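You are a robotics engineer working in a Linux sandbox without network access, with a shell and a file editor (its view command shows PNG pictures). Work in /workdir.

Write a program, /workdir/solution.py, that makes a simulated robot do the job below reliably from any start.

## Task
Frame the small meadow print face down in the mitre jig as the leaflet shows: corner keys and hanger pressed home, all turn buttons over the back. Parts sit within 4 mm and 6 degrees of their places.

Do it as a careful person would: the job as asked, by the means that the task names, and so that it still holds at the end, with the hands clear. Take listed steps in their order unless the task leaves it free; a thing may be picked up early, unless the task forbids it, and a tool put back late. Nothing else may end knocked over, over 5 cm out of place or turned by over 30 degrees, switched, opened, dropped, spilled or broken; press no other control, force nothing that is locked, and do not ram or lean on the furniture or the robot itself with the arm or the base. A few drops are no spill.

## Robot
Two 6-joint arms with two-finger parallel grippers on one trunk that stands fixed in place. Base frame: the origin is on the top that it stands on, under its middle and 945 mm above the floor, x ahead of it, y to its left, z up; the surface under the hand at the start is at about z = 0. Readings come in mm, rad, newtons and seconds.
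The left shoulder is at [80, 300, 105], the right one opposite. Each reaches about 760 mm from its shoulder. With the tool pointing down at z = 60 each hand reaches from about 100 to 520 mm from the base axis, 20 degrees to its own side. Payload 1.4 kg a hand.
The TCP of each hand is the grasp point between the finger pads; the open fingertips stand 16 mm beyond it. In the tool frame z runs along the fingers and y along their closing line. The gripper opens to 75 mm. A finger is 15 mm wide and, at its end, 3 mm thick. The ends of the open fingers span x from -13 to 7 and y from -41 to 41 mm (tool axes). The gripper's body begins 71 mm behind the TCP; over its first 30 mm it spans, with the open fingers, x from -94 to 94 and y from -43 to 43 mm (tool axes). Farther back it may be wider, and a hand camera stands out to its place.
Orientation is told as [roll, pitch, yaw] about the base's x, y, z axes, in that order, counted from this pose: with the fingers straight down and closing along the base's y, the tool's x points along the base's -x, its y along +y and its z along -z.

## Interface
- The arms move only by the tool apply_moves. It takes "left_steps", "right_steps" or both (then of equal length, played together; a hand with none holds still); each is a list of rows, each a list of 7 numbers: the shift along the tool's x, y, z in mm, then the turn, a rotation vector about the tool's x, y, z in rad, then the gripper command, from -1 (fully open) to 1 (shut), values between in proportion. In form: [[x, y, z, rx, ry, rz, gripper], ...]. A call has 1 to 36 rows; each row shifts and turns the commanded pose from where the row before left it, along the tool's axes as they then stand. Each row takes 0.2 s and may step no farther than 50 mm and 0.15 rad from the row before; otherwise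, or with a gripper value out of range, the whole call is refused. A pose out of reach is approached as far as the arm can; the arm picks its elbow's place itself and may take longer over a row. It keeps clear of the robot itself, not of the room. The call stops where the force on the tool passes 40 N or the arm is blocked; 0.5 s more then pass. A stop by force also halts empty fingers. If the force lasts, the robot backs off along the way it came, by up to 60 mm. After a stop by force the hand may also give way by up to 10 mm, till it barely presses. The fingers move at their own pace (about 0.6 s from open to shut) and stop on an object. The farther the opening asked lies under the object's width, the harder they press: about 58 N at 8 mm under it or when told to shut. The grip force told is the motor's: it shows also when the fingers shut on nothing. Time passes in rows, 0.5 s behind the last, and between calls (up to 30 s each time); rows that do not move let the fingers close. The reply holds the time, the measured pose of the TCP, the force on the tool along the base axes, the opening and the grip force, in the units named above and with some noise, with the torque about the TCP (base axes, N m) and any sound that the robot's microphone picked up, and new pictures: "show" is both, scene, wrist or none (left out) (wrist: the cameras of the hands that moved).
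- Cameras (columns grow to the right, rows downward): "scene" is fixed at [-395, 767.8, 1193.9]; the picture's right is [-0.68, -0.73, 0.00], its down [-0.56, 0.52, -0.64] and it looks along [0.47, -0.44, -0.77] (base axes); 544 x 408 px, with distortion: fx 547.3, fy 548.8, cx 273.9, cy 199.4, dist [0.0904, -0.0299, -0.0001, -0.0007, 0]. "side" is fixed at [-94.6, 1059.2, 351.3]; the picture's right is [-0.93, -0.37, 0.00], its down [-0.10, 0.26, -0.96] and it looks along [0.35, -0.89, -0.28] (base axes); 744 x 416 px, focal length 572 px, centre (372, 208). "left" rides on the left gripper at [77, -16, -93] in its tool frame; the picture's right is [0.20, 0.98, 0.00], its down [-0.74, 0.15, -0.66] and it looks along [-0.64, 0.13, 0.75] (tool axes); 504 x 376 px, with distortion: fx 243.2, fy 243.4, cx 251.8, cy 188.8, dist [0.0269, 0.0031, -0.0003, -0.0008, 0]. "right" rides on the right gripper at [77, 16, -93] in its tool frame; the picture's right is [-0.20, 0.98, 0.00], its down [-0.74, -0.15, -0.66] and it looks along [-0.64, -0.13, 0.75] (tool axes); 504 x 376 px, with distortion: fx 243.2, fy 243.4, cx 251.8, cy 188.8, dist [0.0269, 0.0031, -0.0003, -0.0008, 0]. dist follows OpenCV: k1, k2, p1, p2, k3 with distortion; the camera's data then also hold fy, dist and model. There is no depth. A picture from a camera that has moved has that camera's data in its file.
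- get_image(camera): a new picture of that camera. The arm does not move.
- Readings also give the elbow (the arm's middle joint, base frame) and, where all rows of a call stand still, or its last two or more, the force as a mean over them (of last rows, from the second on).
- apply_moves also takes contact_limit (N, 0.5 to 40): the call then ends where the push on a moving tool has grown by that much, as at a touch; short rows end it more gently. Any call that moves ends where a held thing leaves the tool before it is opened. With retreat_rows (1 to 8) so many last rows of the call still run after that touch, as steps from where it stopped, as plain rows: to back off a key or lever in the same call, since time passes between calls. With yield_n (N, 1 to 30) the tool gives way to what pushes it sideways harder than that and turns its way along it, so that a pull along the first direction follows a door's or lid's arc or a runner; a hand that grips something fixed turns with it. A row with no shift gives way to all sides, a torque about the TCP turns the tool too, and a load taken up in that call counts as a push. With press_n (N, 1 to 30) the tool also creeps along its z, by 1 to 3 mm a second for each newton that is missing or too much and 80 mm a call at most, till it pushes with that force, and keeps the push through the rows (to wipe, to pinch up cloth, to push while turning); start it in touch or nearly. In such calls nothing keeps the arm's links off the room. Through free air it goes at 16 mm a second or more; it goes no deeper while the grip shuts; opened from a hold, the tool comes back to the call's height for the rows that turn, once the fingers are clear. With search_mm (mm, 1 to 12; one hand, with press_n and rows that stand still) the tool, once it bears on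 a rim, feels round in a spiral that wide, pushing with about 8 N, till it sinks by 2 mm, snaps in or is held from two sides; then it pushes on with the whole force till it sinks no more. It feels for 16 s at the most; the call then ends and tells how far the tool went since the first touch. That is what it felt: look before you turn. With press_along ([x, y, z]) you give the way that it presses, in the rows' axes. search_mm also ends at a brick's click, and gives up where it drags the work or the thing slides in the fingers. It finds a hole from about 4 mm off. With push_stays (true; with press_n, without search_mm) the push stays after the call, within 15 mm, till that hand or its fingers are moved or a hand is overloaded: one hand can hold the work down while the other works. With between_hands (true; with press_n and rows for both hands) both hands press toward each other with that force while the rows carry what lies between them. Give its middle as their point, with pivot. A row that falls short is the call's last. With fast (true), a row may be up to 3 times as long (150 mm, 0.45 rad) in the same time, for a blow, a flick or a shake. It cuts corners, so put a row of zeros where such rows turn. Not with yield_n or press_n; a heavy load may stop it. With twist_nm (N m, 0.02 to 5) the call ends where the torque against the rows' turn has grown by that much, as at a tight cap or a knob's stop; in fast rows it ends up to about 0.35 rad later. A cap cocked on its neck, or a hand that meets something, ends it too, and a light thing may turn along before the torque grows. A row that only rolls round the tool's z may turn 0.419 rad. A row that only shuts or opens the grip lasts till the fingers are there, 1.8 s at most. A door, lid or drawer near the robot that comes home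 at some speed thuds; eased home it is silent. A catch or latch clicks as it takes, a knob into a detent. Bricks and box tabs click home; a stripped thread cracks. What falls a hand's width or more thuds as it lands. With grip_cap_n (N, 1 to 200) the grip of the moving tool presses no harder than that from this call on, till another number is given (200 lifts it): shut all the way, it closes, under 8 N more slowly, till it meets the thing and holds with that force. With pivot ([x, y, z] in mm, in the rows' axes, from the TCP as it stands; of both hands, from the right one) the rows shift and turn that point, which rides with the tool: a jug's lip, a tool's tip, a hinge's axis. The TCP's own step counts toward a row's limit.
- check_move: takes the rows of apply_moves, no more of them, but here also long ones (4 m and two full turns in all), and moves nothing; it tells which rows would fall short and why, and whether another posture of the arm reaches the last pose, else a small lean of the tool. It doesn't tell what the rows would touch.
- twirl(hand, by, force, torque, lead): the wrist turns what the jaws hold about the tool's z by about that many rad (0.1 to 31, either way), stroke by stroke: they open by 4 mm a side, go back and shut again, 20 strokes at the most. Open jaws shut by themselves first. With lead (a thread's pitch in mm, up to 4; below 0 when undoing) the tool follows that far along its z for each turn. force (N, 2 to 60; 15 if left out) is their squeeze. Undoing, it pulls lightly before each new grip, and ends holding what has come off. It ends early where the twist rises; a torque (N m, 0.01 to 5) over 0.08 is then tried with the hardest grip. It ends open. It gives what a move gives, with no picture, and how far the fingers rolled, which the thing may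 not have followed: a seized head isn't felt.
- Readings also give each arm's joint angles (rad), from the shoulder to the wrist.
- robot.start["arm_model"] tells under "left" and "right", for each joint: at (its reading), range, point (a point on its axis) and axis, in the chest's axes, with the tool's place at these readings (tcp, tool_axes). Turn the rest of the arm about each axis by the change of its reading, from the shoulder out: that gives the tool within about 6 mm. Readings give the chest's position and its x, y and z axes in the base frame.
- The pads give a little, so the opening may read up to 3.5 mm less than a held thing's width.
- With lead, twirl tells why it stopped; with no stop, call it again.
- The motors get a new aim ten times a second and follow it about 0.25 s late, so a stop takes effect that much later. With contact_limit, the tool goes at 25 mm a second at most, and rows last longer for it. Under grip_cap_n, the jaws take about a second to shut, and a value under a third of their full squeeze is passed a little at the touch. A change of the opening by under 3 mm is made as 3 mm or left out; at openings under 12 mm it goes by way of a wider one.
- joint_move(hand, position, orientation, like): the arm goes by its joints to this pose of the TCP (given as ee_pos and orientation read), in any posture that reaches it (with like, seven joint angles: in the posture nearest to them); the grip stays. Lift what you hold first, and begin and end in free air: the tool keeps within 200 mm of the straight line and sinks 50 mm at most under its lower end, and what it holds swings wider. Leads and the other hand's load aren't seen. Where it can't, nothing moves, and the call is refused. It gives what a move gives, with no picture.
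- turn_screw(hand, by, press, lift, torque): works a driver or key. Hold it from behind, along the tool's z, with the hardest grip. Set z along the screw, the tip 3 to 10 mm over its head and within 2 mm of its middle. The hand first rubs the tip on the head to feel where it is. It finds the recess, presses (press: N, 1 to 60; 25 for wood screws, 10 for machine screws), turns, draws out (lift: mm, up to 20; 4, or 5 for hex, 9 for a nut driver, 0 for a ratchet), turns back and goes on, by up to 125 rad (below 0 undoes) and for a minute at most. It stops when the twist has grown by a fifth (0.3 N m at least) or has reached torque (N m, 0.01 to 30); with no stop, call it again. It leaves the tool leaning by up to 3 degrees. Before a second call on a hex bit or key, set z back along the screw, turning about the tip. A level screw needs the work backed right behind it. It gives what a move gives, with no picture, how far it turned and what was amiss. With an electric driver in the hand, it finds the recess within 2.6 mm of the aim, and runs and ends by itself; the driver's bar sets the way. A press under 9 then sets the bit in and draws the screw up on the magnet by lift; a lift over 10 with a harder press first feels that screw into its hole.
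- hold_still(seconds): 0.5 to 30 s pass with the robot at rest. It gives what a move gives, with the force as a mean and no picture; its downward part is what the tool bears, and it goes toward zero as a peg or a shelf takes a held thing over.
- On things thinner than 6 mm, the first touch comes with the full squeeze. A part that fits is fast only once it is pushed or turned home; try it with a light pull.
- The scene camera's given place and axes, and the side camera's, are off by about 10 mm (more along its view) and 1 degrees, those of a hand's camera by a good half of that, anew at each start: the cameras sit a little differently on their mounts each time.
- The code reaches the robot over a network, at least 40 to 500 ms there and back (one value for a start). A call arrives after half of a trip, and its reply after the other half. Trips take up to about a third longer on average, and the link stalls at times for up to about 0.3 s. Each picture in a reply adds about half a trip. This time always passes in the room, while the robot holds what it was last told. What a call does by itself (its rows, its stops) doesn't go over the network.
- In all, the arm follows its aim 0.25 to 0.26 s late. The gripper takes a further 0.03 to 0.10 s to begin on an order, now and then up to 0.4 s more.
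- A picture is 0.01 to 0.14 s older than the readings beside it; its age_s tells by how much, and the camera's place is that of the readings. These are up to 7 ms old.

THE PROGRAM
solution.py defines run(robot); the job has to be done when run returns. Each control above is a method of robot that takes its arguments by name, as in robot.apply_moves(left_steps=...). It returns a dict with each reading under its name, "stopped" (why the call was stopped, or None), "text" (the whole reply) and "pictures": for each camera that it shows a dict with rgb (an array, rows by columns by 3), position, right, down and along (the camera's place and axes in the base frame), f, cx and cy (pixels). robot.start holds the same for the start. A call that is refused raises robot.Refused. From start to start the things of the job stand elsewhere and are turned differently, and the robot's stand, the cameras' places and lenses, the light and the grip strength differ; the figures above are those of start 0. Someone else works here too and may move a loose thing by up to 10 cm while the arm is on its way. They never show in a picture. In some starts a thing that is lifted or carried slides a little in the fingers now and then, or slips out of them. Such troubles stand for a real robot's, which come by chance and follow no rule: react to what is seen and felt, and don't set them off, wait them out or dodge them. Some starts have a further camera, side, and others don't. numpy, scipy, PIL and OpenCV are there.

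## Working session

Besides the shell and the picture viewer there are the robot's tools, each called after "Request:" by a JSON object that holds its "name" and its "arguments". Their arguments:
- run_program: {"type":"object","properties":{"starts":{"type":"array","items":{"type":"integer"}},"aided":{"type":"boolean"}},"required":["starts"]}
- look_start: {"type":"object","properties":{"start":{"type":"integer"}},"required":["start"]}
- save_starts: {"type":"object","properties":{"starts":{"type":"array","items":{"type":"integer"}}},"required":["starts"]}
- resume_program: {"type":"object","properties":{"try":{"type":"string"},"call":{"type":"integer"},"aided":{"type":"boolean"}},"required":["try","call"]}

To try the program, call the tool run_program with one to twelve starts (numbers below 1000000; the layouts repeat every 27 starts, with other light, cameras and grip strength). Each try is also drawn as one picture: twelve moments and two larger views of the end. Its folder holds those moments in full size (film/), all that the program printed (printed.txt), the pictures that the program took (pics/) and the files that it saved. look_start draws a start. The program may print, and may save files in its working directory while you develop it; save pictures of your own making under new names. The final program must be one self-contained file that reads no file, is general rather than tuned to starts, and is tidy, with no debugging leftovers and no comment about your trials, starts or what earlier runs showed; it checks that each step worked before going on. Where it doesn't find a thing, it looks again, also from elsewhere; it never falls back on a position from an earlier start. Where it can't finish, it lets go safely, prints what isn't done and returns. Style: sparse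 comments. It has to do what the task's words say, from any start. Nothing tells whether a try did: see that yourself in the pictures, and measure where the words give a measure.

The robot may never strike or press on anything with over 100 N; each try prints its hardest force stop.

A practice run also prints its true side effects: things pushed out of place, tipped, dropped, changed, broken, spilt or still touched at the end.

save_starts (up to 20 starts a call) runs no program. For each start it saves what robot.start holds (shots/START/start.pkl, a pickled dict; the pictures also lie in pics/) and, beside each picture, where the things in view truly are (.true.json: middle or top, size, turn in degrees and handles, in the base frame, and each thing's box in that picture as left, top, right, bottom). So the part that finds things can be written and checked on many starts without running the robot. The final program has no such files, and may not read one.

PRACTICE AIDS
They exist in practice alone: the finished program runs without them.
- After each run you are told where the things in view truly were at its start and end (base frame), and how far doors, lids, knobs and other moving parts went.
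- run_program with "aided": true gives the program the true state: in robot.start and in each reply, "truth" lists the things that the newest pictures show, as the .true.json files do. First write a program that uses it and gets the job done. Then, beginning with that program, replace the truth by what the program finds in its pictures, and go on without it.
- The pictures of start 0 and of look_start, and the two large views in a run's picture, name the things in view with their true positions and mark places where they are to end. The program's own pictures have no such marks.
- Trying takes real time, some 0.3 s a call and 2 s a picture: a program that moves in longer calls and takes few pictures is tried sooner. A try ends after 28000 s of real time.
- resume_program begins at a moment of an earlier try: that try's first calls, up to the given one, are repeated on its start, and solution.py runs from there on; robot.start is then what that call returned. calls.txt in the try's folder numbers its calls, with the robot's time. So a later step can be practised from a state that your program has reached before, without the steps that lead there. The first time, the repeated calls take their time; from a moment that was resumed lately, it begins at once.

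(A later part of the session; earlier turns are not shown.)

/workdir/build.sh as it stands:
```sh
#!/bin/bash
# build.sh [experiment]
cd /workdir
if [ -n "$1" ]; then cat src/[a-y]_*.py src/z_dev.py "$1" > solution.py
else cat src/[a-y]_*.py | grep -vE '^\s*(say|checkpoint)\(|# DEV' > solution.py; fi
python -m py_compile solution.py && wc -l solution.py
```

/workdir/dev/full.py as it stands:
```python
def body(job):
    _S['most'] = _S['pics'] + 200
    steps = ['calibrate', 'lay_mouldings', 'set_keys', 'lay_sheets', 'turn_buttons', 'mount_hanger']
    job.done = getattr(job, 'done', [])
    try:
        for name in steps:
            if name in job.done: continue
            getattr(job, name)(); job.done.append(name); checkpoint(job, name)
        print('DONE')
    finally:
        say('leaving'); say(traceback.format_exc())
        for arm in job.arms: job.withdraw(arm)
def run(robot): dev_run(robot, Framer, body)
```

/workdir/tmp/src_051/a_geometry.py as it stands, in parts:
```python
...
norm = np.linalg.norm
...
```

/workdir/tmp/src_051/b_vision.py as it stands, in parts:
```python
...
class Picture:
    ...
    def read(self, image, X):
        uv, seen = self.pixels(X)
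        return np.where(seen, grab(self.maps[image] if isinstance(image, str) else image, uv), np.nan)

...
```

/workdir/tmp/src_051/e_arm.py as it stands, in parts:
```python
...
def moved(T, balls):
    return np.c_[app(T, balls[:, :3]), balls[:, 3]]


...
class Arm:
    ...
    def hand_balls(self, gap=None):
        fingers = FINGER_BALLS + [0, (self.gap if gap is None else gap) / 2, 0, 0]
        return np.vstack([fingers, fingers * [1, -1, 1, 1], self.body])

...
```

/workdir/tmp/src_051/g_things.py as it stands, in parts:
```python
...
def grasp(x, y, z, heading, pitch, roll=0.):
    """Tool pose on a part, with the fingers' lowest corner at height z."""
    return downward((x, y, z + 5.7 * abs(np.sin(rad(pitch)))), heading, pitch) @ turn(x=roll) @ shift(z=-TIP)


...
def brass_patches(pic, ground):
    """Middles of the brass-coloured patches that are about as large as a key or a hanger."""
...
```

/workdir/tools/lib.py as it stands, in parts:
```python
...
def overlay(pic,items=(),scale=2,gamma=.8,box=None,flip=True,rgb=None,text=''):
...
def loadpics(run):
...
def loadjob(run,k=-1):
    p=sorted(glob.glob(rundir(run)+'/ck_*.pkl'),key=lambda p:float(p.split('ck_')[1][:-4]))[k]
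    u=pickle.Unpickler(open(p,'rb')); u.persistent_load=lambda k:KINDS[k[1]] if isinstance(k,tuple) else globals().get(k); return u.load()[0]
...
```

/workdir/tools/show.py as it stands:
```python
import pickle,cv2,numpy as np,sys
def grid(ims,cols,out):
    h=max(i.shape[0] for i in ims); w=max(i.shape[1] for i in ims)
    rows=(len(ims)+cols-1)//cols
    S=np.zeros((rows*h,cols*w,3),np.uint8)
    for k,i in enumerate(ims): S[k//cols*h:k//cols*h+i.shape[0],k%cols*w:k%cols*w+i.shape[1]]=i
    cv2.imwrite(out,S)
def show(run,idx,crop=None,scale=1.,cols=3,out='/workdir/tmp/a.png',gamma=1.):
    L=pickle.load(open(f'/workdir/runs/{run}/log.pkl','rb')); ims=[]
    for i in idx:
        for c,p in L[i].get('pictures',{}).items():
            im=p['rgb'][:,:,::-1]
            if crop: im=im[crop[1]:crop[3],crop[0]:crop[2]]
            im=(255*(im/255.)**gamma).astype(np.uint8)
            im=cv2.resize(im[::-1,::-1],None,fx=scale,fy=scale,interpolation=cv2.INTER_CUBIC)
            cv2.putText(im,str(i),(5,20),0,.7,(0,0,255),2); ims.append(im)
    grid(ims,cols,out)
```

```bash
cd /workdir && python - <<'EOF'
exec(open('tools/lib.py').read())
job=loadjob('050_start131',-1); a=job.right
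for p in range(-50,61,10):
    B=moved(grasp(0,0,6,0,p),a.hand_balls(30)); z=B[:,2]-B[:,3]; n=len(a.body)
    print(p,'fingers',z[:-n].min().round(1),'body',z[-n:].round(0))
EOF
for s in 131 134 136 137; do grep -A4 -E "DROP (key|hanger)" runs/050_start$s/log.txt | grep DROP | cut -c1-80; done; cat runs/050_start131/printed.txt | head; ls runs/050_start131/pics | tail -5
```

```text
-50 fingers -17.3 body [ -6.  -6.  19.  19.  43.  43.  29. 122. 103.]
-40 fingers 1.9 body [ 14.  14.  35.  35.  56.  56.  50. 126. 115.]
-30 fingers 6.1 body [ 34.  34.  50.  50.  66.  66.  69. 126. 124.]
-20 fingers 6.1 body [ 51.  51.  62.  62.  73.  73.  85. 122. 128.]
-10 fingers 6.1 body [ 67.  67.  73.  73.  78.  78.  97. 113. 128.]
0 fingers 6.0 body [ 80.  80.  80.  80.  80.  80. 106. 100. 124.]
10 fingers 6.3 body [ 92.  92.  86.  86.  81.  81. 113.  85. 118.]
20 fingers 6.5 body [101. 101.  90.  90.  79.  79. 115.  67. 107.]
30 fingers 6.6 body [106. 106.  90.  90.  74.  74. 113.  46.  94.]
40 fingers 6.7 body [107. 107.  86.  86.  66.  66. 107.  23.  77.]
50 fingers 6.8 body [105. 105.  80.  80.  55.  55.  96.  -1.  57.]
60 fingers 6.7 body [ 98.  98.  71.  71.  43.  43.  82. -26.  35.]
[292 p53] DROP key 0 10 [216.42 -88.92  83.25]
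[322 p58] DROP hanger 0 -10 [ 256.49 -352.82   80.74]
[347 p63] DROP key 0 -10 [ 328.78 -137.95   88.15]
[373 p68] DROP key 6 -10 [ 298.55 -307.77   92.33]
[399 p73] DROP key 5 -10 [ 414.95 -396.85   88.1 ]
[343 p59] DROP key 9 0 [ 219.44 -242.98   89.51]
[374 p64] DROP hanger 4 10 [ 252.39 -186.49   71.63]
[399 p69] DROP key 60 10 [ 205.42 -307.77   81.74]
[426 p74] DROP key 5 0 [ 287.66 -314.45   88.21]
[452 p79] DROP key 10 0 [ 318.71 -220.01   86.58]
[324 p59] DROP key 5 -10 [ 285.55 -313.01   89.78]
[349 p64] DROP key 0 0 [ 222.12 -243.74   88.86]
[371 p69] DROP key 0 0 [ 262.38 -474.32   90.06]
[395 p74] DROP hanger 0 0 [ 342.51 -559.08   77.68]
[420 p79] DROP key 0 0 [ 176.   -501.85   88.78]
[379 p69] DROP hanger 0 -10 [ 133.84 -531.19   81.03]
[401 p74] DROP key 5 10 [ 249.39 -455.66   86.27]
[425 p79] DROP key 88 -10 [ 325.57 -467.22   88.31]
[454 p84] DROP key 89 0 [ 128.55 -152.6    84.73]
[483 p89] DROP key 60 10 [ 391.56 -236.56   86.43]
laid
445_right.png
448_right.json
448_right.png
451_right.json
451_right.png
```

```bash
cd /workdir && ./build.sh dev/full.py
```

```text
2315 solution.py
```

Request:
{"name": "run_program", "arguments": {"starts": [146,147,148,149,150,151,152,153,154,155], "aided": true}}

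```text
start 146: the program ran to its end; ended at 1711 s after 993 calls; force stops 0; side effects: none; picture: runs/052_start146/film.png
truly, at the start (base frame, mm): long walnut moulding middle [255.0, 360.0, 11.0], turned -3.0 degrees; short walnut moulding middle [411.0, 536.0, 11.0], turned 6.0 degrees; long walnut moulding middle [414.0, 598.0, 11.0], turned 2.0 degrees; short walnut moulding middle [418.0, 451.0, 11.0], turned -13.0 degrees; acrylic glazing middle [396.0, -180.0, 70.0], turned 5.0 degrees; window mount middle [402.0, -252.0, 70.0], turned 5.0 degrees; small meadow print middle [393.0, -144.0, 70.0], turned 5.0 degrees; foam filler sheet middle [399.0, -217.0, 70.0], turned 5.0 degrees; hardboard back middle [405.0, -291.0, 70.0], turned 5.0 degrees; dovetail key middle [80.0, -181.0, 8.0], turned -146.0 degrees; dovetail key middle [164.0, -377.0, 8.0], turned -93.0 degrees; dovetail key middle [464.0, -377.0, 8.0], turned 61.0 degrees; dovetail key middle [361.0, -381.0, 8.0], turned 39.0 degrees; press-on hanger middle [221.0, -110.0, 5.0], turned 41.0 degrees; second turn button middle [305.0, 359.0, 26.0], turned to 0.0 degrees (shut 0.0, open 110.0); sixth turn button middle [428.0, 451.0, 26.0], turned to 0.0 degrees (shut 0.0, open 110.0)
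truly, at the end (base frame, mm): long walnut moulding middle [374.0, 114.0, 23.0], turned 90.0 degrees; short walnut moulding middle [300.0, 214.0, 23.0], turned 180.0 degrees; long walnut moulding middle [226.0, 115.0, 23.0], turned -90.0 degrees; short walnut moulding middle [300.0, 15.0, 23.0], turned 0.0 degrees; acrylic glazing middle [301.0, 114.0, 21.0], turned -90.0 degrees; window mount middle [300.0, 114.0, 23.0], turned -90.0 degrees; small meadow print middle [299.0, 114.0, 25.0], turned -90.0 degrees; foam filler sheet middle [301.0, 114.0, 28.0], turned -90.0 degrees; hardboard back middle [299.0, 113.0, 35.0], turned -90.0 degrees; dovetail key middle [225.0, 15.0, 28.0], turned -180.0 degrees; dovetail key middle [375.0, 214.0, 28.0], turned 180.0 degrees; dovetail key middle [226.0, 215.0, 28.0], turned -91.0 degrees; dovetail key middle [374.0, 14.0, 28.0], turned -90.0 degrees; press-on hanger middle [330.0, 114.0, 38.0], turned -88.0 degrees; third turn button middle [300.0, 202.0, 38.0], turned to 89.8 degrees (shut 0.0, open 110.0); fourth turn button middle [238.0, 154.0, 38.0], turned to 89.4 degrees (shut 0.0, open 110.0)
truly, parts that move: second turn button turns from 0 (shut) to 110 (open) degrees: 0 at the start, 0 to 89.7 on the way, 89.7 at the end; sixth turn button turns from 0 (shut) to 110 (open) degrees: 0 at the start, 0 to 89.5 on the way, 89.5 at the end; first turn button turns from 0 (shut) to 110 (open) degrees: 0 at the start, 0 to 89.6 on the way, 89.6 at the end; fourth turn button turns from 0 (shut) to 110 (open) degrees: 0 at the start, 0 to 89.4 on the way, 89.4 at the end; third turn button turns from 0 (shut) to 110 (open) degrees: 0 at the start, 0 to 89.8 on the way, 89.8 at the end; fifth turn button turns from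 0 (shut) to 110 (open) degrees: 0 at the start, 0 to 89.3 on the way, 89.3 at the end
DONE

start 147: the program ran to its end; ended at 1489 s after 981 calls; force stops 0; side effects: none; picture: runs/052_start147/film.png
truly, at the start (base frame, mm): long walnut moulding middle [290.0, 338.0, 11.0], turned -28.0 degrees; short walnut moulding middle [306.0, 507.0, 11.0], turned -11.0 degrees; long walnut moulding middle [285.0, 640.0, 11.0], turned 22.0 degrees; short walnut moulding middle [353.0, 443.0, 11.0], turned 0.0 degrees; acrylic glazing middle [477.0, -178.0, 70.0], turned 6.0 degrees; window mount middle [484.0, -249.0, 70.0], turned 6.0 degrees; small meadow print middle [473.0, -142.0, 70.0], turned 6.0 degrees; foam filler sheet middle [480.0, -215.0, 70.0], turned 6.0 degrees; hardboard back middle [488.0, -288.0, 70.0], turned 6.0 degrees; dovetail key middle [189.0, -208.0, 8.0], turned -101.0 degrees; dovetail key middle [330.0, -305.0, 8.0], turned -51.0 degrees; dovetail key middle [406.0, -355.0, 8.0], turned -124.0 degrees; dovetail key middle [223.0, -384.0, 8.0], turned -88.0 degrees; press-on hanger middle [243.0, -39.0, 5.0], turned 1.0 degrees; second turn button middle [335.0, 316.0, 26.0], turned to 0.0 degrees (shut 0.0, open 110.0); first turn button middle [265.0, 353.0, 26.0], turned to 0.0 degrees (shut 0.0, open 110.0)
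truly, at the end (base frame, mm): long walnut moulding middle [374.0, 115.0, 23.0], turned 90.0 degrees; short walnut moulding middle [300.0, 15.0, 23.0], turned 0.0 degrees; long walnut moulding middle [226.0, 115.0, 23.0], turned -90.0 degrees; short walnut moulding middle [300.0, 215.0, 23.0], turned 180.0 degrees; acrylic glazing middle [299.0, 115.0, 21.0], turned -90.0 degrees; window mount middle [300.0, 114.0, 23.0], turned -90.0 degrees; small meadow print middle [299.0, 115.0, 25.0], turned -90.0 degrees; foam filler sheet middle [301.0, 114.0, 28.0], turned -90.0 degrees; hardboard back middle [301.0, 116.0, 35.0], turned -90.0 degrees; dovetail key middle [374.0, 215.0, 28.0], turned 1.0 degrees; dovetail key middle [225.0, 215.0, 28.0], turned -91.0 degrees; dovetail key middle [225.0, 15.0, 28.0], turned -180.0 degrees; dovetail key middle [374.0, 15.0, 28.0], turned -91.0 degrees; press-on hanger middle [333.0, 117.0, 38.0], turned -90.0 degrees; sixth turn button middle [300.0, 202.0, 38.0], turned to 90.1 degrees (shut 0.0, open 110.0); fourth turn button middle [238.0, 154.0, 38.0], turned to 89.6 degrees (shut 0.0, open 110.0)
truly, parts that move: second turn button turns from 0 (shut) to 110 (open) degrees: 0 at the start, 0 to 89.8 on the way, 89.8 at the end; first turn button turns from 0 (shut) to 110 (open) degrees: 0 at the start, 0 to 89.9 on the way, 89.9 at the end; sixth turn button turns from 0 (shut) to 110 (open) degrees: 0 at the start, 0 to 90.1 on the way, 90.1 at the end; third turn button turns from 0 (shut) to 110 (open) degrees: 0 at the start, 0 to 91.4 on the way, 91.4 at the end; fourth turn button turns from 0 (shut) to 110 (open) degrees: 0 at the start, 0 to 89.6 on the way, 89.6 at the end; fifth turn button turns from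 0 (shut) to 110 (open) degrees: 0 at the start, 0 to 89.3 on the way, 89.3 at the end
DONE

start 148: the program ran to its end; ended at 1691 s after 941 calls; force stops 0; side effects: none; picture: runs/052_start148/film.png
truly, at the start (base frame, mm): long walnut moulding middle [254.0, 106.0, 11.0], turned 7.0 degrees; short walnut moulding middle [300.0, 301.0, 11.0], turned 8.0 degrees; long walnut moulding middle [311.0, 363.0, 11.0], turned 0.0 degrees; short walnut moulding middle [322.0, 185.0, 11.0], turned 7.0 degrees; acrylic glazing middle [427.0, -398.0, 70.0], turned -5.0 degrees; window mount middle [421.0, -469.0, 70.0], turned -5.0 degrees; small meadow print middle [431.0, -362.0, 70.0], turned -5.0 degrees; foam filler sheet middle [424.0, -435.0, 70.0], turned -5.0 degrees; hardboard back middle [417.0, -509.0, 70.0], turned -5.0 degrees; dovetail key middle [176.0, -436.0, 8.0], turned 22.0 degrees; dovetail key middle [237.0, -352.0, 8.0], turned 72.0 degrees; dovetail key middle [443.0, -283.0, 8.0], turned 72.0 degrees; dovetail key middle [459.0, -588.0, 8.0], turned -123.0 degrees; press-on hanger middle [356.0, -278.0, 5.0], turned 109.0 degrees; fifth turn button middle [361.0, 365.0, 26.0], turned to 0.0 degrees (shut 0.0, open 110.0); third turn button middle [310.0, 304.0, 26.0], turned to 0.0 degrees (shut 0.0, open 110.0)
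truly, at the end (base frame, mm): long walnut moulding middle [374.0, -85.0, 23.0], turned 90.0 degrees; short walnut moulding middle [300.0, -185.0, 23.0], turned 0.0 degrees; long walnut moulding middle [226.0, -85.0, 23.0], turned -90.0 degrees; short walnut moulding middle [300.0, 14.0, 23.0], turned 180.0 degrees; acrylic glazing middle [300.0, -86.0, 21.0], turned -91.0 degrees; window mount middle [300.0, -86.0, 23.0], turned -90.0 degrees; small meadow print middle [301.0, -86.0, 25.0], turned -90.0 degrees; foam filler sheet middle [300.0, -86.0, 28.0], turned -90.0 degrees; hardboard back middle [299.0, -86.0, 35.0], turned -90.0 degrees; dovetail key middle [375.0, 15.0, 28.0], turned -179.0 degrees; dovetail key middle [374.0, -185.0, 28.0], turned 90.0 degrees; dovetail key middle [225.0, -185.0, 28.0], turned 1.0 degrees; dovetail key middle [226.0, 15.0, 28.0], turned 91.0 degrees; press-on hanger middle [330.0, -86.0, 38.0], turned -89.0 degrees; wave print middle [293.0, 585.0, 21.0], turned -90.0 degrees; slotted sheet holder middle [424.0, -435.0, 13.0], turned -95.0 degrees
truly, parts that move: fifth turn button turns from 0 (shut) to 110 (open) degrees: 0 at the start, 0 to 89.9 on the way, 89.9 at the end; third turn button turns from 0 (shut) to 110 (open) degrees: 0 at the start, 0 to 89.7 on the way, 89.7 at the end; fourth turn button turns from 0 (shut) to 110 (open) degrees: 0 at the start, 0 to 89.8 on the way, 89.8 at the end; first turn button turns from 0 (shut) to 110 (open) degrees: 0 at the start, 0 to 89.8 on the way, 89.8 at the end; sixth turn button turns from 0 (shut) to 110 (open) degrees: 0 at the start, 0 to 90 on the way, 90 at the end; second turn button turns from 0 (shut) to 110 (open) degrees: 0 at the start, 0 to 89.9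 on the way, 89.9 at the end
DONE

start 149: the program ran to its end; ended at 1858 s after 900 calls; force stops 0; side effects: none; picture: runs/052_start149/film.png
truly, at the start (base frame, mm): long walnut moulding middle [301.0, 338.0, 11.0], turned 16.0 degrees; short walnut moulding middle [331.0, 545.0, 11.0], turned -6.0 degrees; long walnut moulding middle [484.0, 632.0, 11.0], turned -12.0 degrees; short walnut moulding middle [454.0, 450.0, 11.0], turned -1.0 degrees; acrylic glazing middle [446.0, -179.0, 70.0], turned 2.0 degrees; window mount middle [448.0, -250.0, 70.0], turned 2.0 degrees; small meadow print middle [444.0, -144.0, 70.0], turned 2.0 degrees; foam filler sheet middle [447.0, -216.0, 70.0], turned 2.0 degrees; hardboard back middle [449.0, -291.0, 70.0], turned 2.0 degrees; dovetail key middle [187.0, -70.0, 8.0], turned 149.0 degrees; dovetail key middle [177.0, -209.0, 8.0], turned 80.0 degrees; dovetail key middle [489.0, -352.0, 8.0], turned 55.0 degrees; dovetail key middle [250.0, -262.0, 8.0], turned -7.0 degrees; press-on hanger middle [348.0, -63.0, 5.0], turned 49.0 degrees; second turn button middle [348.0, 354.0, 26.0], turned to 0.0 degrees (shut 0.0, open 110.0); slotted sheet holder middle [447.0, -217.0, 13.0], turned -88.0 degrees
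truly, at the end (base frame, mm): long walnut moulding middle [374.0, 114.0, 23.0], turned 90.0 degrees; short walnut moulding middle [300.0, 15.0, 23.0], turned 0.0 degrees; long walnut moulding middle [226.0, 114.0, 23.0], turned -90.0 degrees; short walnut moulding middle [299.0, 214.0, 23.0], turned -180.0 degrees; acrylic glazing middle [300.0, 113.0, 21.0], turned -90.0 degrees; window mount middle [300.0, 113.0, 23.0], turned -90.0 degrees; small meadow print middle [298.0, 113.0, 25.0], turned -90.0 degrees; foam filler sheet middle [301.0, 114.0, 28.0], turned -90.0 degrees; hardboard back middle [300.0, 115.0, 35.0], turned -90.0 degrees; dovetail key middle [374.0, 215.0, 28.0], turned 0.0 degrees; dovetail key middle [374.0, 14.0, 28.0], turned -90.0 degrees; dovetail key middle [225.0, 15.0, 28.0], turned 1.0 degrees; dovetail key middle [225.0, 214.0, 28.0], turned -89.0 degrees; press-on hanger middle [332.0, 115.0, 38.0], turned -90.0 degrees; sixth turn button middle [299.0, 202.0, 38.0], turned to 89.5 degrees (shut 0.0, open 110.0); fourth turn button middle [238.0, 154.0, 38.0], turned to 89.7 degrees (shut 0.0, open 110.0)
truly, parts that move: second turn button turns from 0 (shut) to 110 (open) degrees: 0 at the start, 0 to 89.8 on the way, 89.8 at the end; first turn button turns from 0 (shut) to 110 (open) degrees: 0 at the start, 0 to 89.9 on the way, 89.9 at the end; third turn button turns from 0 (shut) to 110 (open) degrees: 0 at the start, 0 to 89.4 on the way, 89.4 at the end; sixth turn button turns from 0 (shut) to 110 (open) degrees: 0 at the start, 0 to 89.5 on the way, 89.5 at the end; fourth turn button turns from 0 (shut) to 110 (open) degrees: 0 at the start, 0 to 89.7 on the way, 89.7 at the end; fifth turn button turns from 0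 (shut) to 110 (open) degrees: 0 at the start, 0 to 89.6 on the way, 89.6 at the end
DONE

start 150: the program ran to its end; ended at 1636 s after 975 calls; force stops 0; side effects: none; picture: runs/052_start150/film.png
truly, at the start (base frame, mm): long walnut moulding middle [268.0, 167.0, 11.0], turned 35.0 degrees; short walnut moulding middle [344.0, 288.0, 11.0], turned -3.0 degrees; long walnut moulding middle [420.0, 350.0, 11.0], turned -2.0 degrees; short walnut moulding middle [390.0, 440.0, 11.0], turned -4.0 degrees; acrylic glazing middle [474.0, -411.0, 70.0], turned 13.0 degrees; window mount middle [489.0, -482.0, 70.0], turned 13.0 degrees; small meadow print middle [466.0, -376.0, 70.0], turned 13.0 degrees; foam filler sheet middle [482.0, -448.0, 70.0], turned 13.0 degrees; hardboard back middle [498.0, -520.0, 70.0], turned 13.0 degrees; dovetail key middle [332.0, -413.0, 8.0], turned 103.0 degrees; dovetail key middle [229.0, -225.0, 8.0], turned 47.0 degrees; dovetail key middle [296.0, -342.0, 8.0], turned 31.0 degrees; dovetail key middle [306.0, -490.0, 8.0], turned 137.0 degrees; press-on hanger middle [306.0, -552.0, 5.0], turned -168.0 degrees; third turn button middle [355.0, 289.0, 26.0], turned to 0.0 degrees (shut 0.0, open 110.0); fourth turn button middle [391.0, 353.0, 26.0], turned to 0.0 degrees (shut 0.0, open 110.0)
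truly, at the end (base frame, mm): long walnut moulding middle [374.0, -86.0, 23.0], turned 90.0 degrees; short walnut moulding middle [301.0, 14.0, 23.0], turned 180.0 degrees; long walnut moulding middle [226.0, -86.0, 23.0], turned -90.0 degrees; short walnut moulding middle [300.0, -185.0, 23.0], turned 0.0 degrees; acrylic glazing middle [301.0, -84.0, 21.0], turned -90.0 degrees; window mount middle [300.0, -87.0, 23.0], turned -90.0 degrees; small meadow print middle [299.0, -86.0, 25.0], turned -90.0 degrees; foam filler sheet middle [300.0, -87.0, 28.0], turned -90.0 degrees; hardboard back middle [300.0, -86.0, 35.0], turned -90.0 degrees; dovetail key middle [225.0, -185.0, 28.0], turned -178.0 degrees; dovetail key middle [226.0, 14.0, 28.0], turned 91.0 degrees; dovetail key middle [375.0, 14.0, 28.0], turned 179.0 degrees; dovetail key middle [374.0, -186.0, 28.0], turned 90.0 degrees; press-on hanger middle [331.0, -86.0, 38.0], turned -90.0 degrees; wave print middle [293.0, 585.0, 21.0], turned -90.0 degrees; bow print middle [293.0, 675.0, 21.0], turned -90.0 degrees
truly, parts that move: third turn button turns from 0 (shut) to 110 (open) degrees: 0 at the start, 0 to 90.3 on the way, 90.3 at the end; fourth turn button turns from 0 (shut) to 110 (open) degrees: 0 at the start, 0 to 90.2 on the way, 90 at the end; sixth turn button turns from 0 (shut) to 110 (open) degrees: 0 at the start, 0 to 89.8 on the way, 89.8 at the end; first turn button turns from 0 (shut) to 110 (open) degrees: 0 at the start, 0 to 90 on the way, 90 at the end; second turn button turns from 0 (shut) to 110 (open) degrees: 0 at the start, 0 to 89.7 on the way, 89.7 at the end; fifth turn button turns from 0 (shut) to 110 (open) degrees: 0 at the start, 0 to 89.5 on the way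, 89.5 at the end
DONE

start 151: the program ran to its end; ended at 1743 s after 888 calls; force stops 0; side effects: none; picture: runs/052_start151/film.png
truly, at the start (base frame, mm): long walnut moulding middle [272.0, 419.0, 11.0], turned -7.0 degrees; short walnut moulding middle [398.0, 496.0, 11.0], turned -10.0 degrees; long walnut moulding middle [493.0, 618.0, 11.0], turned 32.0 degrees; short walnut moulding middle [310.0, 293.0, 11.0], turned -3.0 degrees; acrylic glazing middle [470.0, -217.0, 70.0], turned -2.0 degrees; window mount middle [468.0, -289.0, 70.0], turned -2.0 degrees; small meadow print middle [472.0, -181.0, 70.0], turned -2.0 degrees; foam filler sheet middle [469.0, -254.0, 70.0], turned -2.0 degrees; hardboard back middle [466.0, -328.0, 70.0], turned -2.0 degrees; dovetail key middle [226.0, -157.0, 8.0], turned -56.0 degrees; dovetail key middle [105.0, -70.0, 8.0], turned 158.0 degrees; dovetail key middle [165.0, -180.0, 8.0], turned -35.0 degrees; dovetail key middle [359.0, -88.0, 8.0], turned -21.0 degrees; press-on hanger middle [323.0, -253.0, 5.0], turned 83.0 degrees; sixth turn button middle [320.0, 294.0, 26.0], turned to 0.0 degrees (shut 0.0, open 110.0); second turn button middle [322.0, 415.0, 26.0], turned to 0.0 degrees (shut 0.0, open 110.0)
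truly, at the end (base frame, mm): long walnut moulding middle [374.0, 115.0, 23.0], turned 90.0 degrees; short walnut moulding middle [300.0, 15.0, 23.0], turned 0.0 degrees; long walnut moulding middle [226.0, 115.0, 23.0], turned -90.0 degrees; short walnut moulding middle [301.0, 215.0, 23.0], turned 180.0 degrees; acrylic glazing middle [300.0, 114.0, 21.0], turned -91.0 degrees; window mount middle [300.0, 114.0, 23.0], turned -90.0 degrees; small meadow print middle [300.0, 114.0, 25.0], turned -90.0 degrees; foam filler sheet middle [300.0, 115.0, 28.0], turned -90.0 degrees; hardboard back middle [300.0, 116.0, 35.0], turned -90.0 degrees; dovetail key middle [225.0, 15.0, 28.0], turned 0.0 degrees; dovetail key middle [375.0, 215.0, 28.0], turned 1.0 degrees; dovetail key middle [374.0, 15.0, 28.0], turned -90.0 degrees; dovetail key middle [226.0, 215.0, 28.0], turned 91.0 degrees; press-on hanger middle [331.0, 116.0, 38.0], turned -90.0 degrees; sixth turn button middle [300.0, 202.0, 38.0], turned to 89.9 degrees (shut 0.0, open 110.0); fourth turn button middle [238.0, 154.0, 38.0], turned to 89.5 degrees (shut 0.0, open 110.0)
truly, parts that move: sixth turn button turns from 0 (shut) to 110 (open) degrees: 0 at the start, 0 to 89.9 on the way, 89.9 at the end; second turn button turns from 0 (shut) to 110 (open) degrees: 0 at the start, 0 to 89.9 on the way, 89.9 at the end; first turn button turns from 0 (shut) to 110 (open) degrees: 0 at the start, 0 to 90.3 on the way, 90.3 at the end; third turn button turns from 0 (shut) to 110 (open) degrees: 0 at the start, 0 to 89.8 on the way, 89.8 at the end; fourth turn button turns from 0 (shut) to 110 (open) degrees: 0 at the start, 0 to 89.5 on the way, 89.5 at the end; fifth turn button turns from 0 (shut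) to 110 (open) degrees: 0 at the start, 0 to 89.7 on the way, 89.7 at the end
DONE

start 152: the program ran to its end; ended at 1597 s after 1028 calls; force stops 0; side effects: none; picture: runs/052_start152/film.png
truly, at the start (base frame, mm): long walnut moulding middle [277.0, 144.0, 11.0], turned 16.0 degrees; short walnut moulding middle [446.0, 309.0, 11.0], turned -5.0 degrees; long walnut moulding middle [345.0, 402.0, 11.0], turned 167.0 degrees; short walnut moulding middle [414.0, 230.0, 11.0], turned -1.0 degrees; acrylic glazing middle [415.0, -384.0, 70.0], turned -5.0 degrees; window mount middle [408.0, -456.0, 70.0], turned -5.0 degrees; small meadow print middle [418.0, -348.0, 70.0], turned -5.0 degrees; foam filler sheet middle [411.0, -421.0, 70.0], turned -5.0 degrees; hardboard back middle [404.0, -495.0, 70.0], turned -5.0 degrees; dovetail key middle [138.0, -505.0, 8.0], turned -99.0 degrees; dovetail key middle [238.0, -240.0, 8.0], turned 135.0 degrees; dovetail key middle [461.0, -582.0, 8.0], turned 123.0 degrees; dovetail key middle [159.0, -399.0, 8.0], turned 40.0 degrees; press-on hanger middle [360.0, -256.0, 5.0], turned -140.0 degrees; third turn button middle [456.0, 310.0, 26.0], turned to 0.0 degrees (shut 0.0, open 110.0); sixth turn button middle [424.0, 231.0, 26.0], turned to 0.0 degrees (shut 0.0, open 110.0)
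truly, at the end (base frame, mm): long walnut moulding middle [226.0, -85.0, 23.0], turned -90.0 degrees; short walnut moulding middle [300.0, 14.0, 23.0], turned 180.0 degrees; long walnut moulding middle [374.0, -85.0, 23.0], turned 90.0 degrees; short walnut moulding middle [300.0, -185.0, 23.0], turned 0.0 degrees; acrylic glazing middle [301.0, -85.0, 21.0], turned -90.0 degrees; window mount middle [299.0, -86.0, 23.0], turned -90.0 degrees; small meadow print middle [301.0, -84.0, 25.0], turned -90.0 degrees; foam filler sheet middle [299.0, -86.0, 28.0], turned -90.0 degrees; hardboard back middle [300.0, -85.0, 35.0], turned -91.0 degrees; dovetail key middle [374.0, -185.0, 28.0], turned -89.0 degrees; dovetail key middle [225.0, -185.0, 28.0], turned -180.0 degrees; dovetail key middle [226.0, 15.0, 28.0], turned -90.0 degrees; dovetail key middle [375.0, 15.0, 28.0], turned -180.0 degrees; press-on hanger middle [332.0, -85.0, 38.0], turned -90.0 degrees; wave print middle [293.0, 585.0, 21.0], turned -90.0 degrees; slotted sheet holder middle [411.0, -422.0, 13.0], turned -95.0 degrees
truly, parts that move: third turn button turns from 0 (shut) to 110 (open) degrees: 0 at the start, 0 to 90.3 on the way, 90.3 at the end; sixth turn button turns from 0 (shut) to 110 (open) degrees: 0 at the start, 0 to 89.6 on the way, 89.6 at the end; fifth turn button turns from 0 (shut) to 110 (open) degrees: 0 at the start, 0 to 89.8 on the way, 89.8 at the end; fourth turn button turns from 0 (shut) to 110 (open) degrees: 0 at the start, 0 to 89.7 on the way, 89.7 at the end; first turn button turns from 0 (shut) to 110 (open) degrees: 0 at the start, 0 to 89.5 on the way, 89.5 at the end; second turn button turns from 0 (shut) to 110 (open) degrees: 0 at the start,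 0 to 89.7 on the way, 89.7 at the end
DONE

start 153: the program ran to its end; ended at 982 s after 499 calls; force stops 0; side effects: none; picture: runs/052_start153/film.png
truly, at the start (base frame, mm): long walnut moulding middle [461.0, 675.0, 11.0], turned 7.0 degrees; short walnut moulding middle [377.0, 520.0, 11.0], turned -18.0 degrees; long walnut moulding middle [395.0, 602.0, 11.0], turned 2.0 degrees; short walnut moulding middle [283.0, 409.0, 11.0], turned -4.0 degrees; acrylic glazing middle [403.0, -202.0, 70.0], turned 1.0 degrees; window mount middle [404.0, -272.0, 70.0], turned 1.0 degrees; small meadow print middle [403.0, -167.0, 70.0], turned 1.0 degrees; foam filler sheet middle [404.0, -239.0, 70.0], turned 1.0 degrees; hardboard back middle [405.0, -313.0, 70.0], turned 1.0 degrees; dovetail key middle [190.0, -96.0, 8.0], turned -145.0 degrees; dovetail key middle [276.0, -280.0, 8.0], turned -48.0 degrees; dovetail key middle [352.0, -386.0, 8.0], turned -73.0 degrees; dovetail key middle [256.0, -69.0, 8.0], turned 139.0 degrees; press-on hanger middle [463.0, -381.0, 5.0], turned -100.0 degrees; slotted sheet holder middle [404.0, -239.0, 13.0], turned -89.0 degrees; sixth turn button middle [293.0, 411.0, 26.0], turned to 0.0 degrees (shut 0.0, open 110.0)
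truly, at the end (base frame, mm): long walnut moulding middle [226.0, 115.0, 23.0], turned -90.0 degrees; short walnut moulding middle [300.0, 215.0, 23.0], turned -180.0 degrees; long walnut moulding middle [374.0, 115.0, 23.0], turned 90.0 degrees; short walnut moulding middle [301.0, 15.0, 23.0], turned 0.0 degrees; acrylic glazing middle [403.0, -201.0, 70.0], turned 1.0 degrees; window mount middle [404.0, -272.0, 70.0], turned 1.0 degrees; small meadow print middle [403.0, -166.0, 70.0], turned 1.0 degrees; foam filler sheet middle [404.0, -239.0, 70.0], turned 1.0 degrees; hardboard back middle [405.0, -313.0, 70.0], turned 1.0 degrees; dovetail key middle [375.0, 15.0, 28.0], turned -90.0 degrees; dovetail key middle [329.0, -144.0, 6.0], turned 136.0 degrees; dovetail key middle [225.0, 215.0, 28.0], turned -90.0 degrees; dovetail key middle [374.0, 215.0, 28.0], turned -180.0 degrees; press-on hanger middle [463.0, -381.0, 5.0], turned -100.0 degrees; third turn button middle [290.0, 213.0, 38.0], turned to 0.0 degrees (shut 0.0, open 110.0); first turn button middle [228.0, 144.0, 38.0], turned to 0.0 degrees (shut 0.0, open 110.0)
truly, parts that move: sixth turn button turns from 0 (shut) to 110 (open) degrees: 0 at the start, 0 to 0 on the way, 0 at the end; third turn button turns from 0 (shut) to 110 (open) degrees: 0 at the start, 0 to 0 on the way, 0 at the end; fifth turn button turns from 0 (shut) to 110 (open) degrees: 0 at the start, 0 to 0 on the way, 0 at the end; fourth turn button turns from 0 (shut) to 110 (open) degrees: 0 at the start, 0 to 0 on the way, 0 at the end; first turn button turns from 0 (shut) to 110 (open) degrees: 0 at the start, 0 to 0 on the way, 0 at the end; second turn button turns from 0 (shut) to 110 (open) degrees: 0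 at the start, 0 to 0 on the way, 0 at the end
<run_path>.Failed: not found: key

start 154: the program ran to its end; ended at 1994 s after 975 calls; force stops 0; side effects: none; picture: runs/052_start154/film.png
truly, at the start (base frame, mm): long walnut moulding middle [274.0, 126.0, 11.0], turned -17.0 degrees; short walnut moulding middle [240.0, 286.0, 11.0], turned -1.0 degrees; long walnut moulding middle [308.0, 374.0, 11.0], turned 1.0 degrees; short walnut moulding middle [490.0, 252.0, 11.0], turned -165.0 degrees; acrylic glazing middle [418.0, -399.0, 70.0], turned 12.0 degrees; window mount middle [433.0, -470.0, 70.0], turned 12.0 degrees; small meadow print middle [411.0, -364.0, 70.0], turned 12.0 degrees; foam filler sheet middle [426.0, -436.0, 70.0], turned 12.0 degrees; hardboard back middle [442.0, -508.0, 70.0], turned 12.0 degrees; dovetail key middle [229.0, -345.0, 8.0], turned 21.0 degrees; dovetail key middle [176.0, -461.0, 8.0], turned -96.0 degrees; dovetail key middle [316.0, -515.0, 8.0], turned -2.0 degrees; dovetail key middle [149.0, -122.0, 8.0], turned -5.0 degrees; press-on hanger middle [196.0, -503.0, 5.0], turned -79.0 degrees; fifth turn button middle [357.0, 377.0, 26.0], turned to 0.0 degrees (shut 0.0, open 110.0); sixth turn button middle [480.0, 248.0, 26.0], turned to 0.0 degrees (shut 0.0, open 110.0)
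truly, at the end (base frame, mm): long walnut moulding middle [374.0, -85.0, 23.0], turned 90.0 degrees; short walnut moulding middle [300.0, -185.0, 23.0], turned 0.0 degrees; long walnut moulding middle [226.0, -85.0, 23.0], turned -90.0 degrees; short walnut moulding middle [300.0, 14.0, 23.0], turned 180.0 degrees; acrylic glazing middle [300.0, -85.0, 21.0], turned -90.0 degrees; window mount middle [300.0, -84.0, 23.0], turned -90.0 degrees; small meadow print middle [301.0, -87.0, 25.0], turned -90.0 degrees; foam filler sheet middle [299.0, -86.0, 28.0], turned -90.0 degrees; hardboard back middle [298.0, -86.0, 35.0], turned -90.0 degrees; dovetail key middle [225.0, 15.0, 28.0], turned -91.0 degrees; dovetail key middle [374.0, -185.0, 28.0], turned -89.0 degrees; dovetail key middle [225.0, -185.0, 28.0], turned 0.0 degrees; dovetail key middle [375.0, 15.0, 28.0], turned 0.0 degrees; press-on hanger middle [330.0, -86.0, 38.0], turned -89.0 degrees; wave print middle [293.0, 585.0, 21.0], turned -90.0 degrees; slotted sheet holder middle [426.0, -436.0, 13.0], turned -78.0 degrees
truly, parts that move: fifth turn button turns from 0 (shut) to 110 (open) degrees: 0 at the start, 0 to 90.1 on the way, 90.1 at the end; sixth turn button turns from 0 (shut) to 110 (open) degrees: 0 at the start, 0 to 89.6 on the way, 89.6 at the end; fourth turn button turns from 0 (shut) to 110 (open) degrees: 0 at the start, 0 to 89.6 on the way, 89.6 at the end; third turn button turns from 0 (shut) to 110 (open) degrees: 0 at the start, 0 to 89.3 on the way, 89.3 at the end; first turn button turns from 0 (shut) to 110 (open) degrees: 0 at the start, 0 to 90.3 on the way, 90.3 at the end; second turn button turns from 0 (shut) to 110 (open) degrees: 0 at the start, 0 to 89.8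 on the way, 89.8 at the end
DONE

start 155: the program ran to its end; ended at 1714 s after 979 calls; force stops 0; side effects: none; picture: runs/052_start155/film.png
truly, at the start (base frame, mm): long walnut moulding middle [214.0, 166.0, 11.0], turned 170.0 degrees; short walnut moulding middle [365.0, 299.0, 11.0], turned 0.0 degrees; long walnut moulding middle [385.0, 349.0, 11.0], turned 1.0 degrees; short walnut moulding middle [438.0, 244.0, 11.0], turned -5.0 degrees; acrylic glazing middle [489.0, -376.0, 70.0], turned 0.0 degrees; window mount middle [490.0, -448.0, 70.0], turned 0.0 degrees; small meadow print middle [489.0, -340.0, 70.0], turned 0.0 degrees; foam filler sheet middle [490.0, -413.0, 70.0], turned 0.0 degrees; hardboard back middle [490.0, -487.0, 70.0], turned 0.0 degrees; dovetail key middle [223.0, -368.0, 8.0], turned -130.0 degrees; dovetail key middle [248.0, -592.0, 8.0], turned -48.0 degrees; dovetail key middle [341.0, -327.0, 8.0], turned 69.0 degrees; dovetail key middle [252.0, -245.0, 8.0], turned 87.0 degrees; press-on hanger middle [331.0, -501.0, 5.0], turned 59.0 degrees; third turn button middle [375.0, 301.0, 26.0], turned to 0.0 degrees (shut 0.0, open 110.0); fourth turn button middle [356.0, 350.0, 26.0], turned to 0.0 degrees (shut 0.0, open 110.0)
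truly, at the end (base frame, mm): long walnut moulding middle [374.0, -85.0, 23.0], turned 90.0 degrees; short walnut moulding middle [299.0, -185.0, 23.0], turned 0.0 degrees; long walnut moulding middle [226.0, -85.0, 23.0], turned -90.0 degrees; short walnut moulding middle [301.0, 14.0, 23.0], turned 180.0 degrees; acrylic glazing middle [301.0, -86.0, 21.0], turned -91.0 degrees; window mount middle [300.0, -86.0, 23.0], turned -91.0 degrees; small meadow print middle [300.0, -86.0, 25.0], turned -90.0 degrees; foam filler sheet middle [299.0, -86.0, 28.0], turned -90.0 degrees; hardboard back middle [299.0, -86.0, 35.0], turned -90.0 degrees; dovetail key middle [375.0, 15.0, 28.0], turned 1.0 degrees; dovetail key middle [374.0, -185.0, 28.0], turned -90.0 degrees; dovetail key middle [225.0, -185.0, 28.0], turned 0.0 degrees; dovetail key middle [226.0, 15.0, 28.0], turned -89.0 degrees; press-on hanger middle [330.0, -86.0, 38.0], turned -90.0 degrees; wave print middle [293.0, 585.0, 21.0], turned -90.0 degrees; third turn button middle [299.0, -173.0, 38.0], turned to 89.5 degrees (shut 0.0, open 110.0)
truly, parts that move: third turn button turns from 0 (shut) to 110 (open) degrees: 0 at the start, 0 to 89.5 on the way, 89.5 at the end; fourth turn button turns from 0 (shut) to 110 (open) degrees: 0 at the start, 0 to 89.8 on the way, 89.8 at the end; second turn button turns from 0 (shut) to 110 (open) degrees: 0 at the start, 0 to 90.2 on the way, 90.2 at the end; first turn button turns from 0 (shut) to 110 (open) degrees: 0 at the start, 0 to 89.5 on the way, 89.5 at the end; fifth turn button turns from 0 (shut) to 110 (open) degrees: 0 at the start, 0 to 90 on the way, 90 at the end; sixth turn button turns from 0 (shut) to 110 (open) degrees: 0 at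 the start, 0 to 89.6 on the way, 89.6 at the end
DONE
```

```bash
cd /workdir && grep -nE "TROUBLE|patch|plan key|CHECK" runs/052_start153/log.txt | cut -c1-150 | head -30; for s in 146 147 148 149 150 151 152 154 155; do grep -H TROUBLE runs/052_start$s/log.txt | cut -c6-140; done; rm -f tmp/a.png; python - <<'EOF'
exec(open('/workdir/tools/lib.py').read())
import re
ims=[]
for s in 131,134,136,137:
    P=loadpics(f'050_start{s}')
    for l in open(f'runs/050_start{s}/log.txt'):
        m=re.match(r'\[\d+ p(\d+)\] DROP key \S+ \S+ \[(.*)\]',l)
        if not m: continue
        n=int(m[1]); at=np.array(m[2].split(),float)
        best=[]
        for k in n+2,n+3:
            p=P[k]; ps=sorted(brass_patches(p,lambda pic,uv:0.),key=lambda q:norm(q[:2]-at[:2]))
            if ps: ims.append(overlay(p,[],scale=3.4,box=(ps[0],24),text=f'{s} {k} {norm(ps[0][:2]-at[:2]):.0f}',gamma=1)[:160,:160])
            else: ims.append(np.zeros((160,160,3),np.uint8))
grid(ims,8,'/workdir/tmp/a.png')
EOF
```

```text
2:[69 p19] CHECKPOINT calibrate t 132.7
62:[212 p39] CHECKPOINT lay_mouldings t 403.9
63:[218 p41] plan key [254.77 -69.42   0.  ] 6.2 left 5 [374.21 214.81  28.  ] 135.07 True
86:[257 p45] plan key [189.47 -96.55   0.  ] 5.33 right 5 [374.47  14.61  28.  ] -134.93 True
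108:[299 p49] plan key [ 352.92 -385.59    0.  ] 17.26 right 6 [299.81  59.61  17.1 ] 90.07 False
116:[322 p52] plan key [301.15  59.87  17.1 ] 6.26 left 5 [225.01 214.61  28.  ] 45.07 True
138:[357 p56] plan key [ 276.99 -279.09    0.  ] 30.97 left 78 [240.   -85.47   0.  ] 80.07 False
146:[378 p59] TROUBLE something slipped out of the left hand
147:[382 p60] patch [ 331.4  -146.26    7.  ]
150:[398 p64] patch [ 336.16 -183.09    7.  ]
151:[402 p65] TROUBLE no way [('key', array([ 328.64, -143.88,    0.  ]))]
152:[405 p66] patch [ 330.09 -146.84    7.  ]
155:[419 p70] patch [ 535.66 -181.37    7.  ]
052_start150/log.txt:[432 p65] TROUBLE the key is gone
052_start151/log.txt:[245 p46] TROUBLE the key was missed
052_start152/log.txt:[144 p30] TROUBLE the long was missed
052_start152/log.txt:[160 p33] TROUBLE the left arm cannot reach
052_start154/log.txt:[219 p40] TROUBLE something slipped out of the left hand
052_start154/log.txt:[233 p42] TROUBLE something slipped out of the left hand
052_start155/log.txt:[199 p42] TROUBLE the long is gone
```

View /workdir/tmp/a.png

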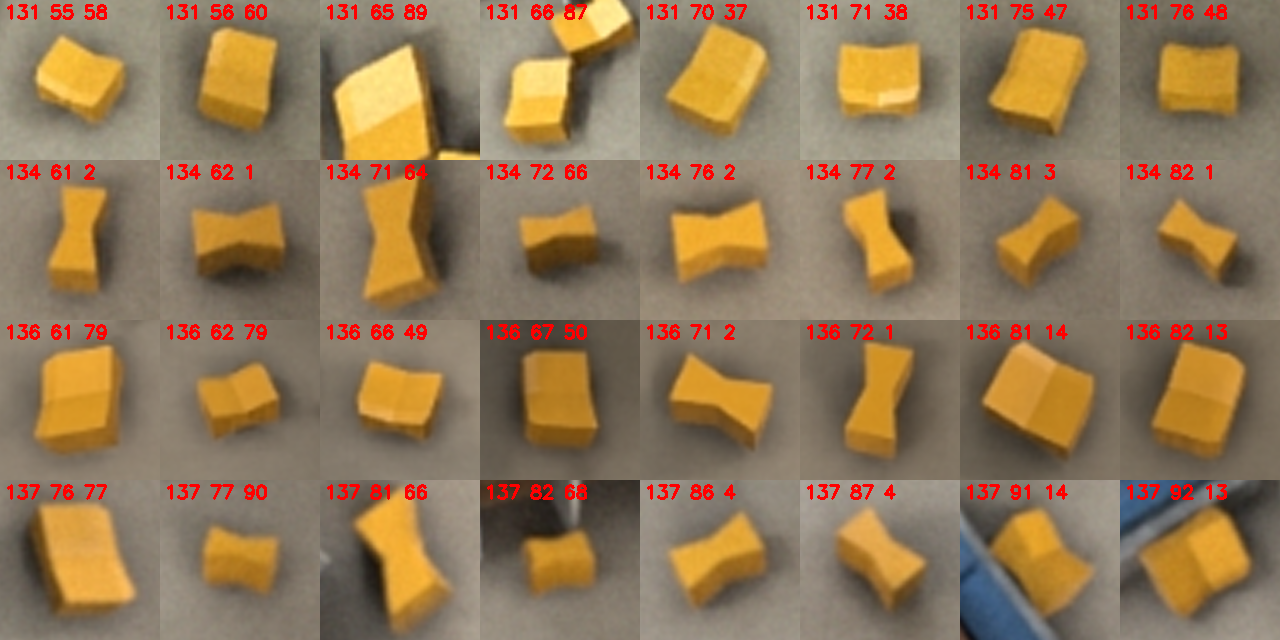

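```bash
cd /workdir && sed -n 138,156p runs/052_start153/log.txt | cut -c1-220; echo; grep -B7 -A3 TROUBLE runs/052_start151/log.txt | cut -c1-150; echo; grep -B6 -A2 TROUBLE runs/052_start152/log.txt | cut -c1-150; echo;  grep -B5 -A2 TROUBLE runs/052_start154/log.txt | cut -c1-150
```

```text
[357 p56] plan key [ 276.99 -279.09    0.  ] 30.97 left 78 [240.   -85.47   0.  ] 80.07 False
[361 p57] refit 0.88 37 [-1.26 -0.92 -0.33 -0.03  0.03  1.56]
[364 p58] refit 0.8 35 [ 0.07  0.65  0.31  0.01  0.05 -0.82]
[372 p58] grip 21.1 [ 1.1  -0.76  0.18 -1.33 -1.09  0.25]
[376 p59] anchor 0.95 72 [ 0.06  0.81 -0.24  0.02  0.05  0.08]
[376 p59] hold 0.92 22 [-1.77 -0.05 -0.06  0.   -0.02  0.01]
[377 p59] offset [-0.52  0.7  -0.25  0.02  0.01 -0.17] [-1.7 -0.3  3.1]
[378 p59] ODD apply_moves {} {'stopped': 'stopped in row 3 (left hand): the held thing left the tool; the commanded pose is now the measured one', 'stopped in row 3 (left hand)': 'the held thing left the tool; the comman
[378 p59] TROUBLE something slipped out of the left hand
[382 p60] patch [ 331.4  -146.26    7.  ]
[390 p62] anchor 0.98 259 [ 0.48 -0.63 -0.23  0.02 -0.02 -0.02]
[398 p64] anchor 0.9 241 [ 0.22 -0.71 -0.39  0.02 -0.    0.  ]
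[398 p64] patch [ 336.16 -183.09    7.  ]
[402 p65] TROUBLE no way [('key', array([ 328.64, -143.88,    0.  ]))]
[405 p66] patch [ 330.09 -146.84    7.  ]
[413 p68] anchor 0.97 283 [ 0.26 -0.27 -0.34 -0.    0.01  0.02]
[419 p70] anchor 1.0 40 [-0.06 -0.38 -0.12  0.01  0.01  0.  ]
[419 p70] patch [ 535.66 -181.37    7.  ]
[444 p77] anchor 0.92 329 [ 0.35 -0.21 -0.15 -0.01  0.01 -0.07]

[218 p42] home
[219 p42] CHECKPOINT lay_mouldings t 463.1
[222 p43] patch [105.97 -74.92   7.  ]
[225 p44] plan key [104.03 -70.85   0.  ] 5.78 left 5 [373.48 214.37  28.  ] 135.01 True
[230 p45] refit 1.0 35 [-0.94 -0.2   0.24  0.   -0.01  0.45]
[234 p46] refit 1.0 35 [-0.1  -0.1  -0.15 -0.12 -0.09  0.83]
[243 p46] grip 0.0 [ 0.44 -0.3   0.05  0.37  0.12  0.54]
[245 p46] TROUBLE the key was missed
[250 p47] anchor 0.72 89 [ 0.19 -0.45  0.08 -0.01  0.    0.  ]
[250 p47] plan key [162.39 -51.31   0.  ] 5.77 left 0 [373.48 214.37  28.  ] -44.99 True
[253 p48] anchor 1.0 60 [-0.3  -0.99  0.07 -0.    0.    0.03]

[130 p29] anchor 0.84 347 [ 0.04 -0.13 -0.11  0.04  0.03 -0.18]
[130 p29] refit 0.81 307 [-0.18 -0.34  0.06 -0.44 -0.    0.06]
[130 p29] home
[130 p29] plan long [276.93 143.87   0.  ] 3.48 right 1 [374.29 -85.02  12.  ] 89.95 True
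[133 p30] anchor 0.98 184 [ 1.03  2.66  0.13  0.   -0.04  0.04]
[133 p30] refit 0.99 271 [ 0.68  0.7   0.79  0.15  0.12 -0.05]
[144 p30] TROUBLE the long was missed
[148 p31] plan long [346.32 404.     0.  ] 4.11 left 6 [374.29 -85.02  12.  ] 89.95 True
[151 p32] refit 0.98 254 [-0.71  1.05  0.15 -0.14  0.01 -0.17]
[156 p32] grip 23.2 [-0.58 -0.46 -0.05  0.13  0.2  -0.12]
[160 p33] anchor 0.99 486 [-0.26 -0.88  0.56 -0.05  0.02 -0.02]
[160 p33] hold 0.82 157 [-0.52  0.07  0.62 -0.05  0.1  -0.01]
[160 p33] TROUBLE the left arm cannot reach
[163 p34] anchor 0.96 335 [ 0.49  0.51 -0.09 -0.06 -0.01 -0.01]
[163 p34] hold 0.83 158 [ 0.16  0.07  0.2  -0.06 -0.14 -0.03]

[205 p39] home
[205 p39] plan short [490.9  252.29   0.  ] 3.47 left 6 [300.4   14.65  12.  ] 179.91 True
[209 p40] refit 0.98 205 [-1.21 -0.06  0.28  0.06 -0.06 -0.05]
[218 p40] grip 23.1 [ 0.46 -0.01 -1.   -0.06  0.27 -0.23]
[219 p40] ODD apply_moves {} {'stopped': 'stopped in row 6 (left hand): the held thing left the tool; the commanded pose is now the measured one', 'st
[219 p40] TROUBLE something slipped out of the left hand
[223 p41] plan short [488.63 250.78   0.4 ] 4.23 left 15 [300.4   14.65  12.  ] 179.91 True
[226 p42] refit 0.93 195 [-2.17 -2.96 -0.03 -0.07  0.09  0.58]
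[232 p42] grip 23.1 [-0.03 -0.01  0.23 -0.11 -0.41 -0.08]
[233 p42] ODD apply_moves {} {'stopped': 'stopped in row 6 (left hand): the held thing left the tool; the commanded pose is now the measured one', 'st
[233 p42] TROUBLE something slipped out of the left hand
[237 p43] plan short [478.98 251.06   0.21] 2.11 left 5 [300.4   14.65  12.  ] 179.91 True
[240 p44] refit 0.96 202 [-0.37 -0.67  0.49 -0.14 -0.13 -0.04]
```

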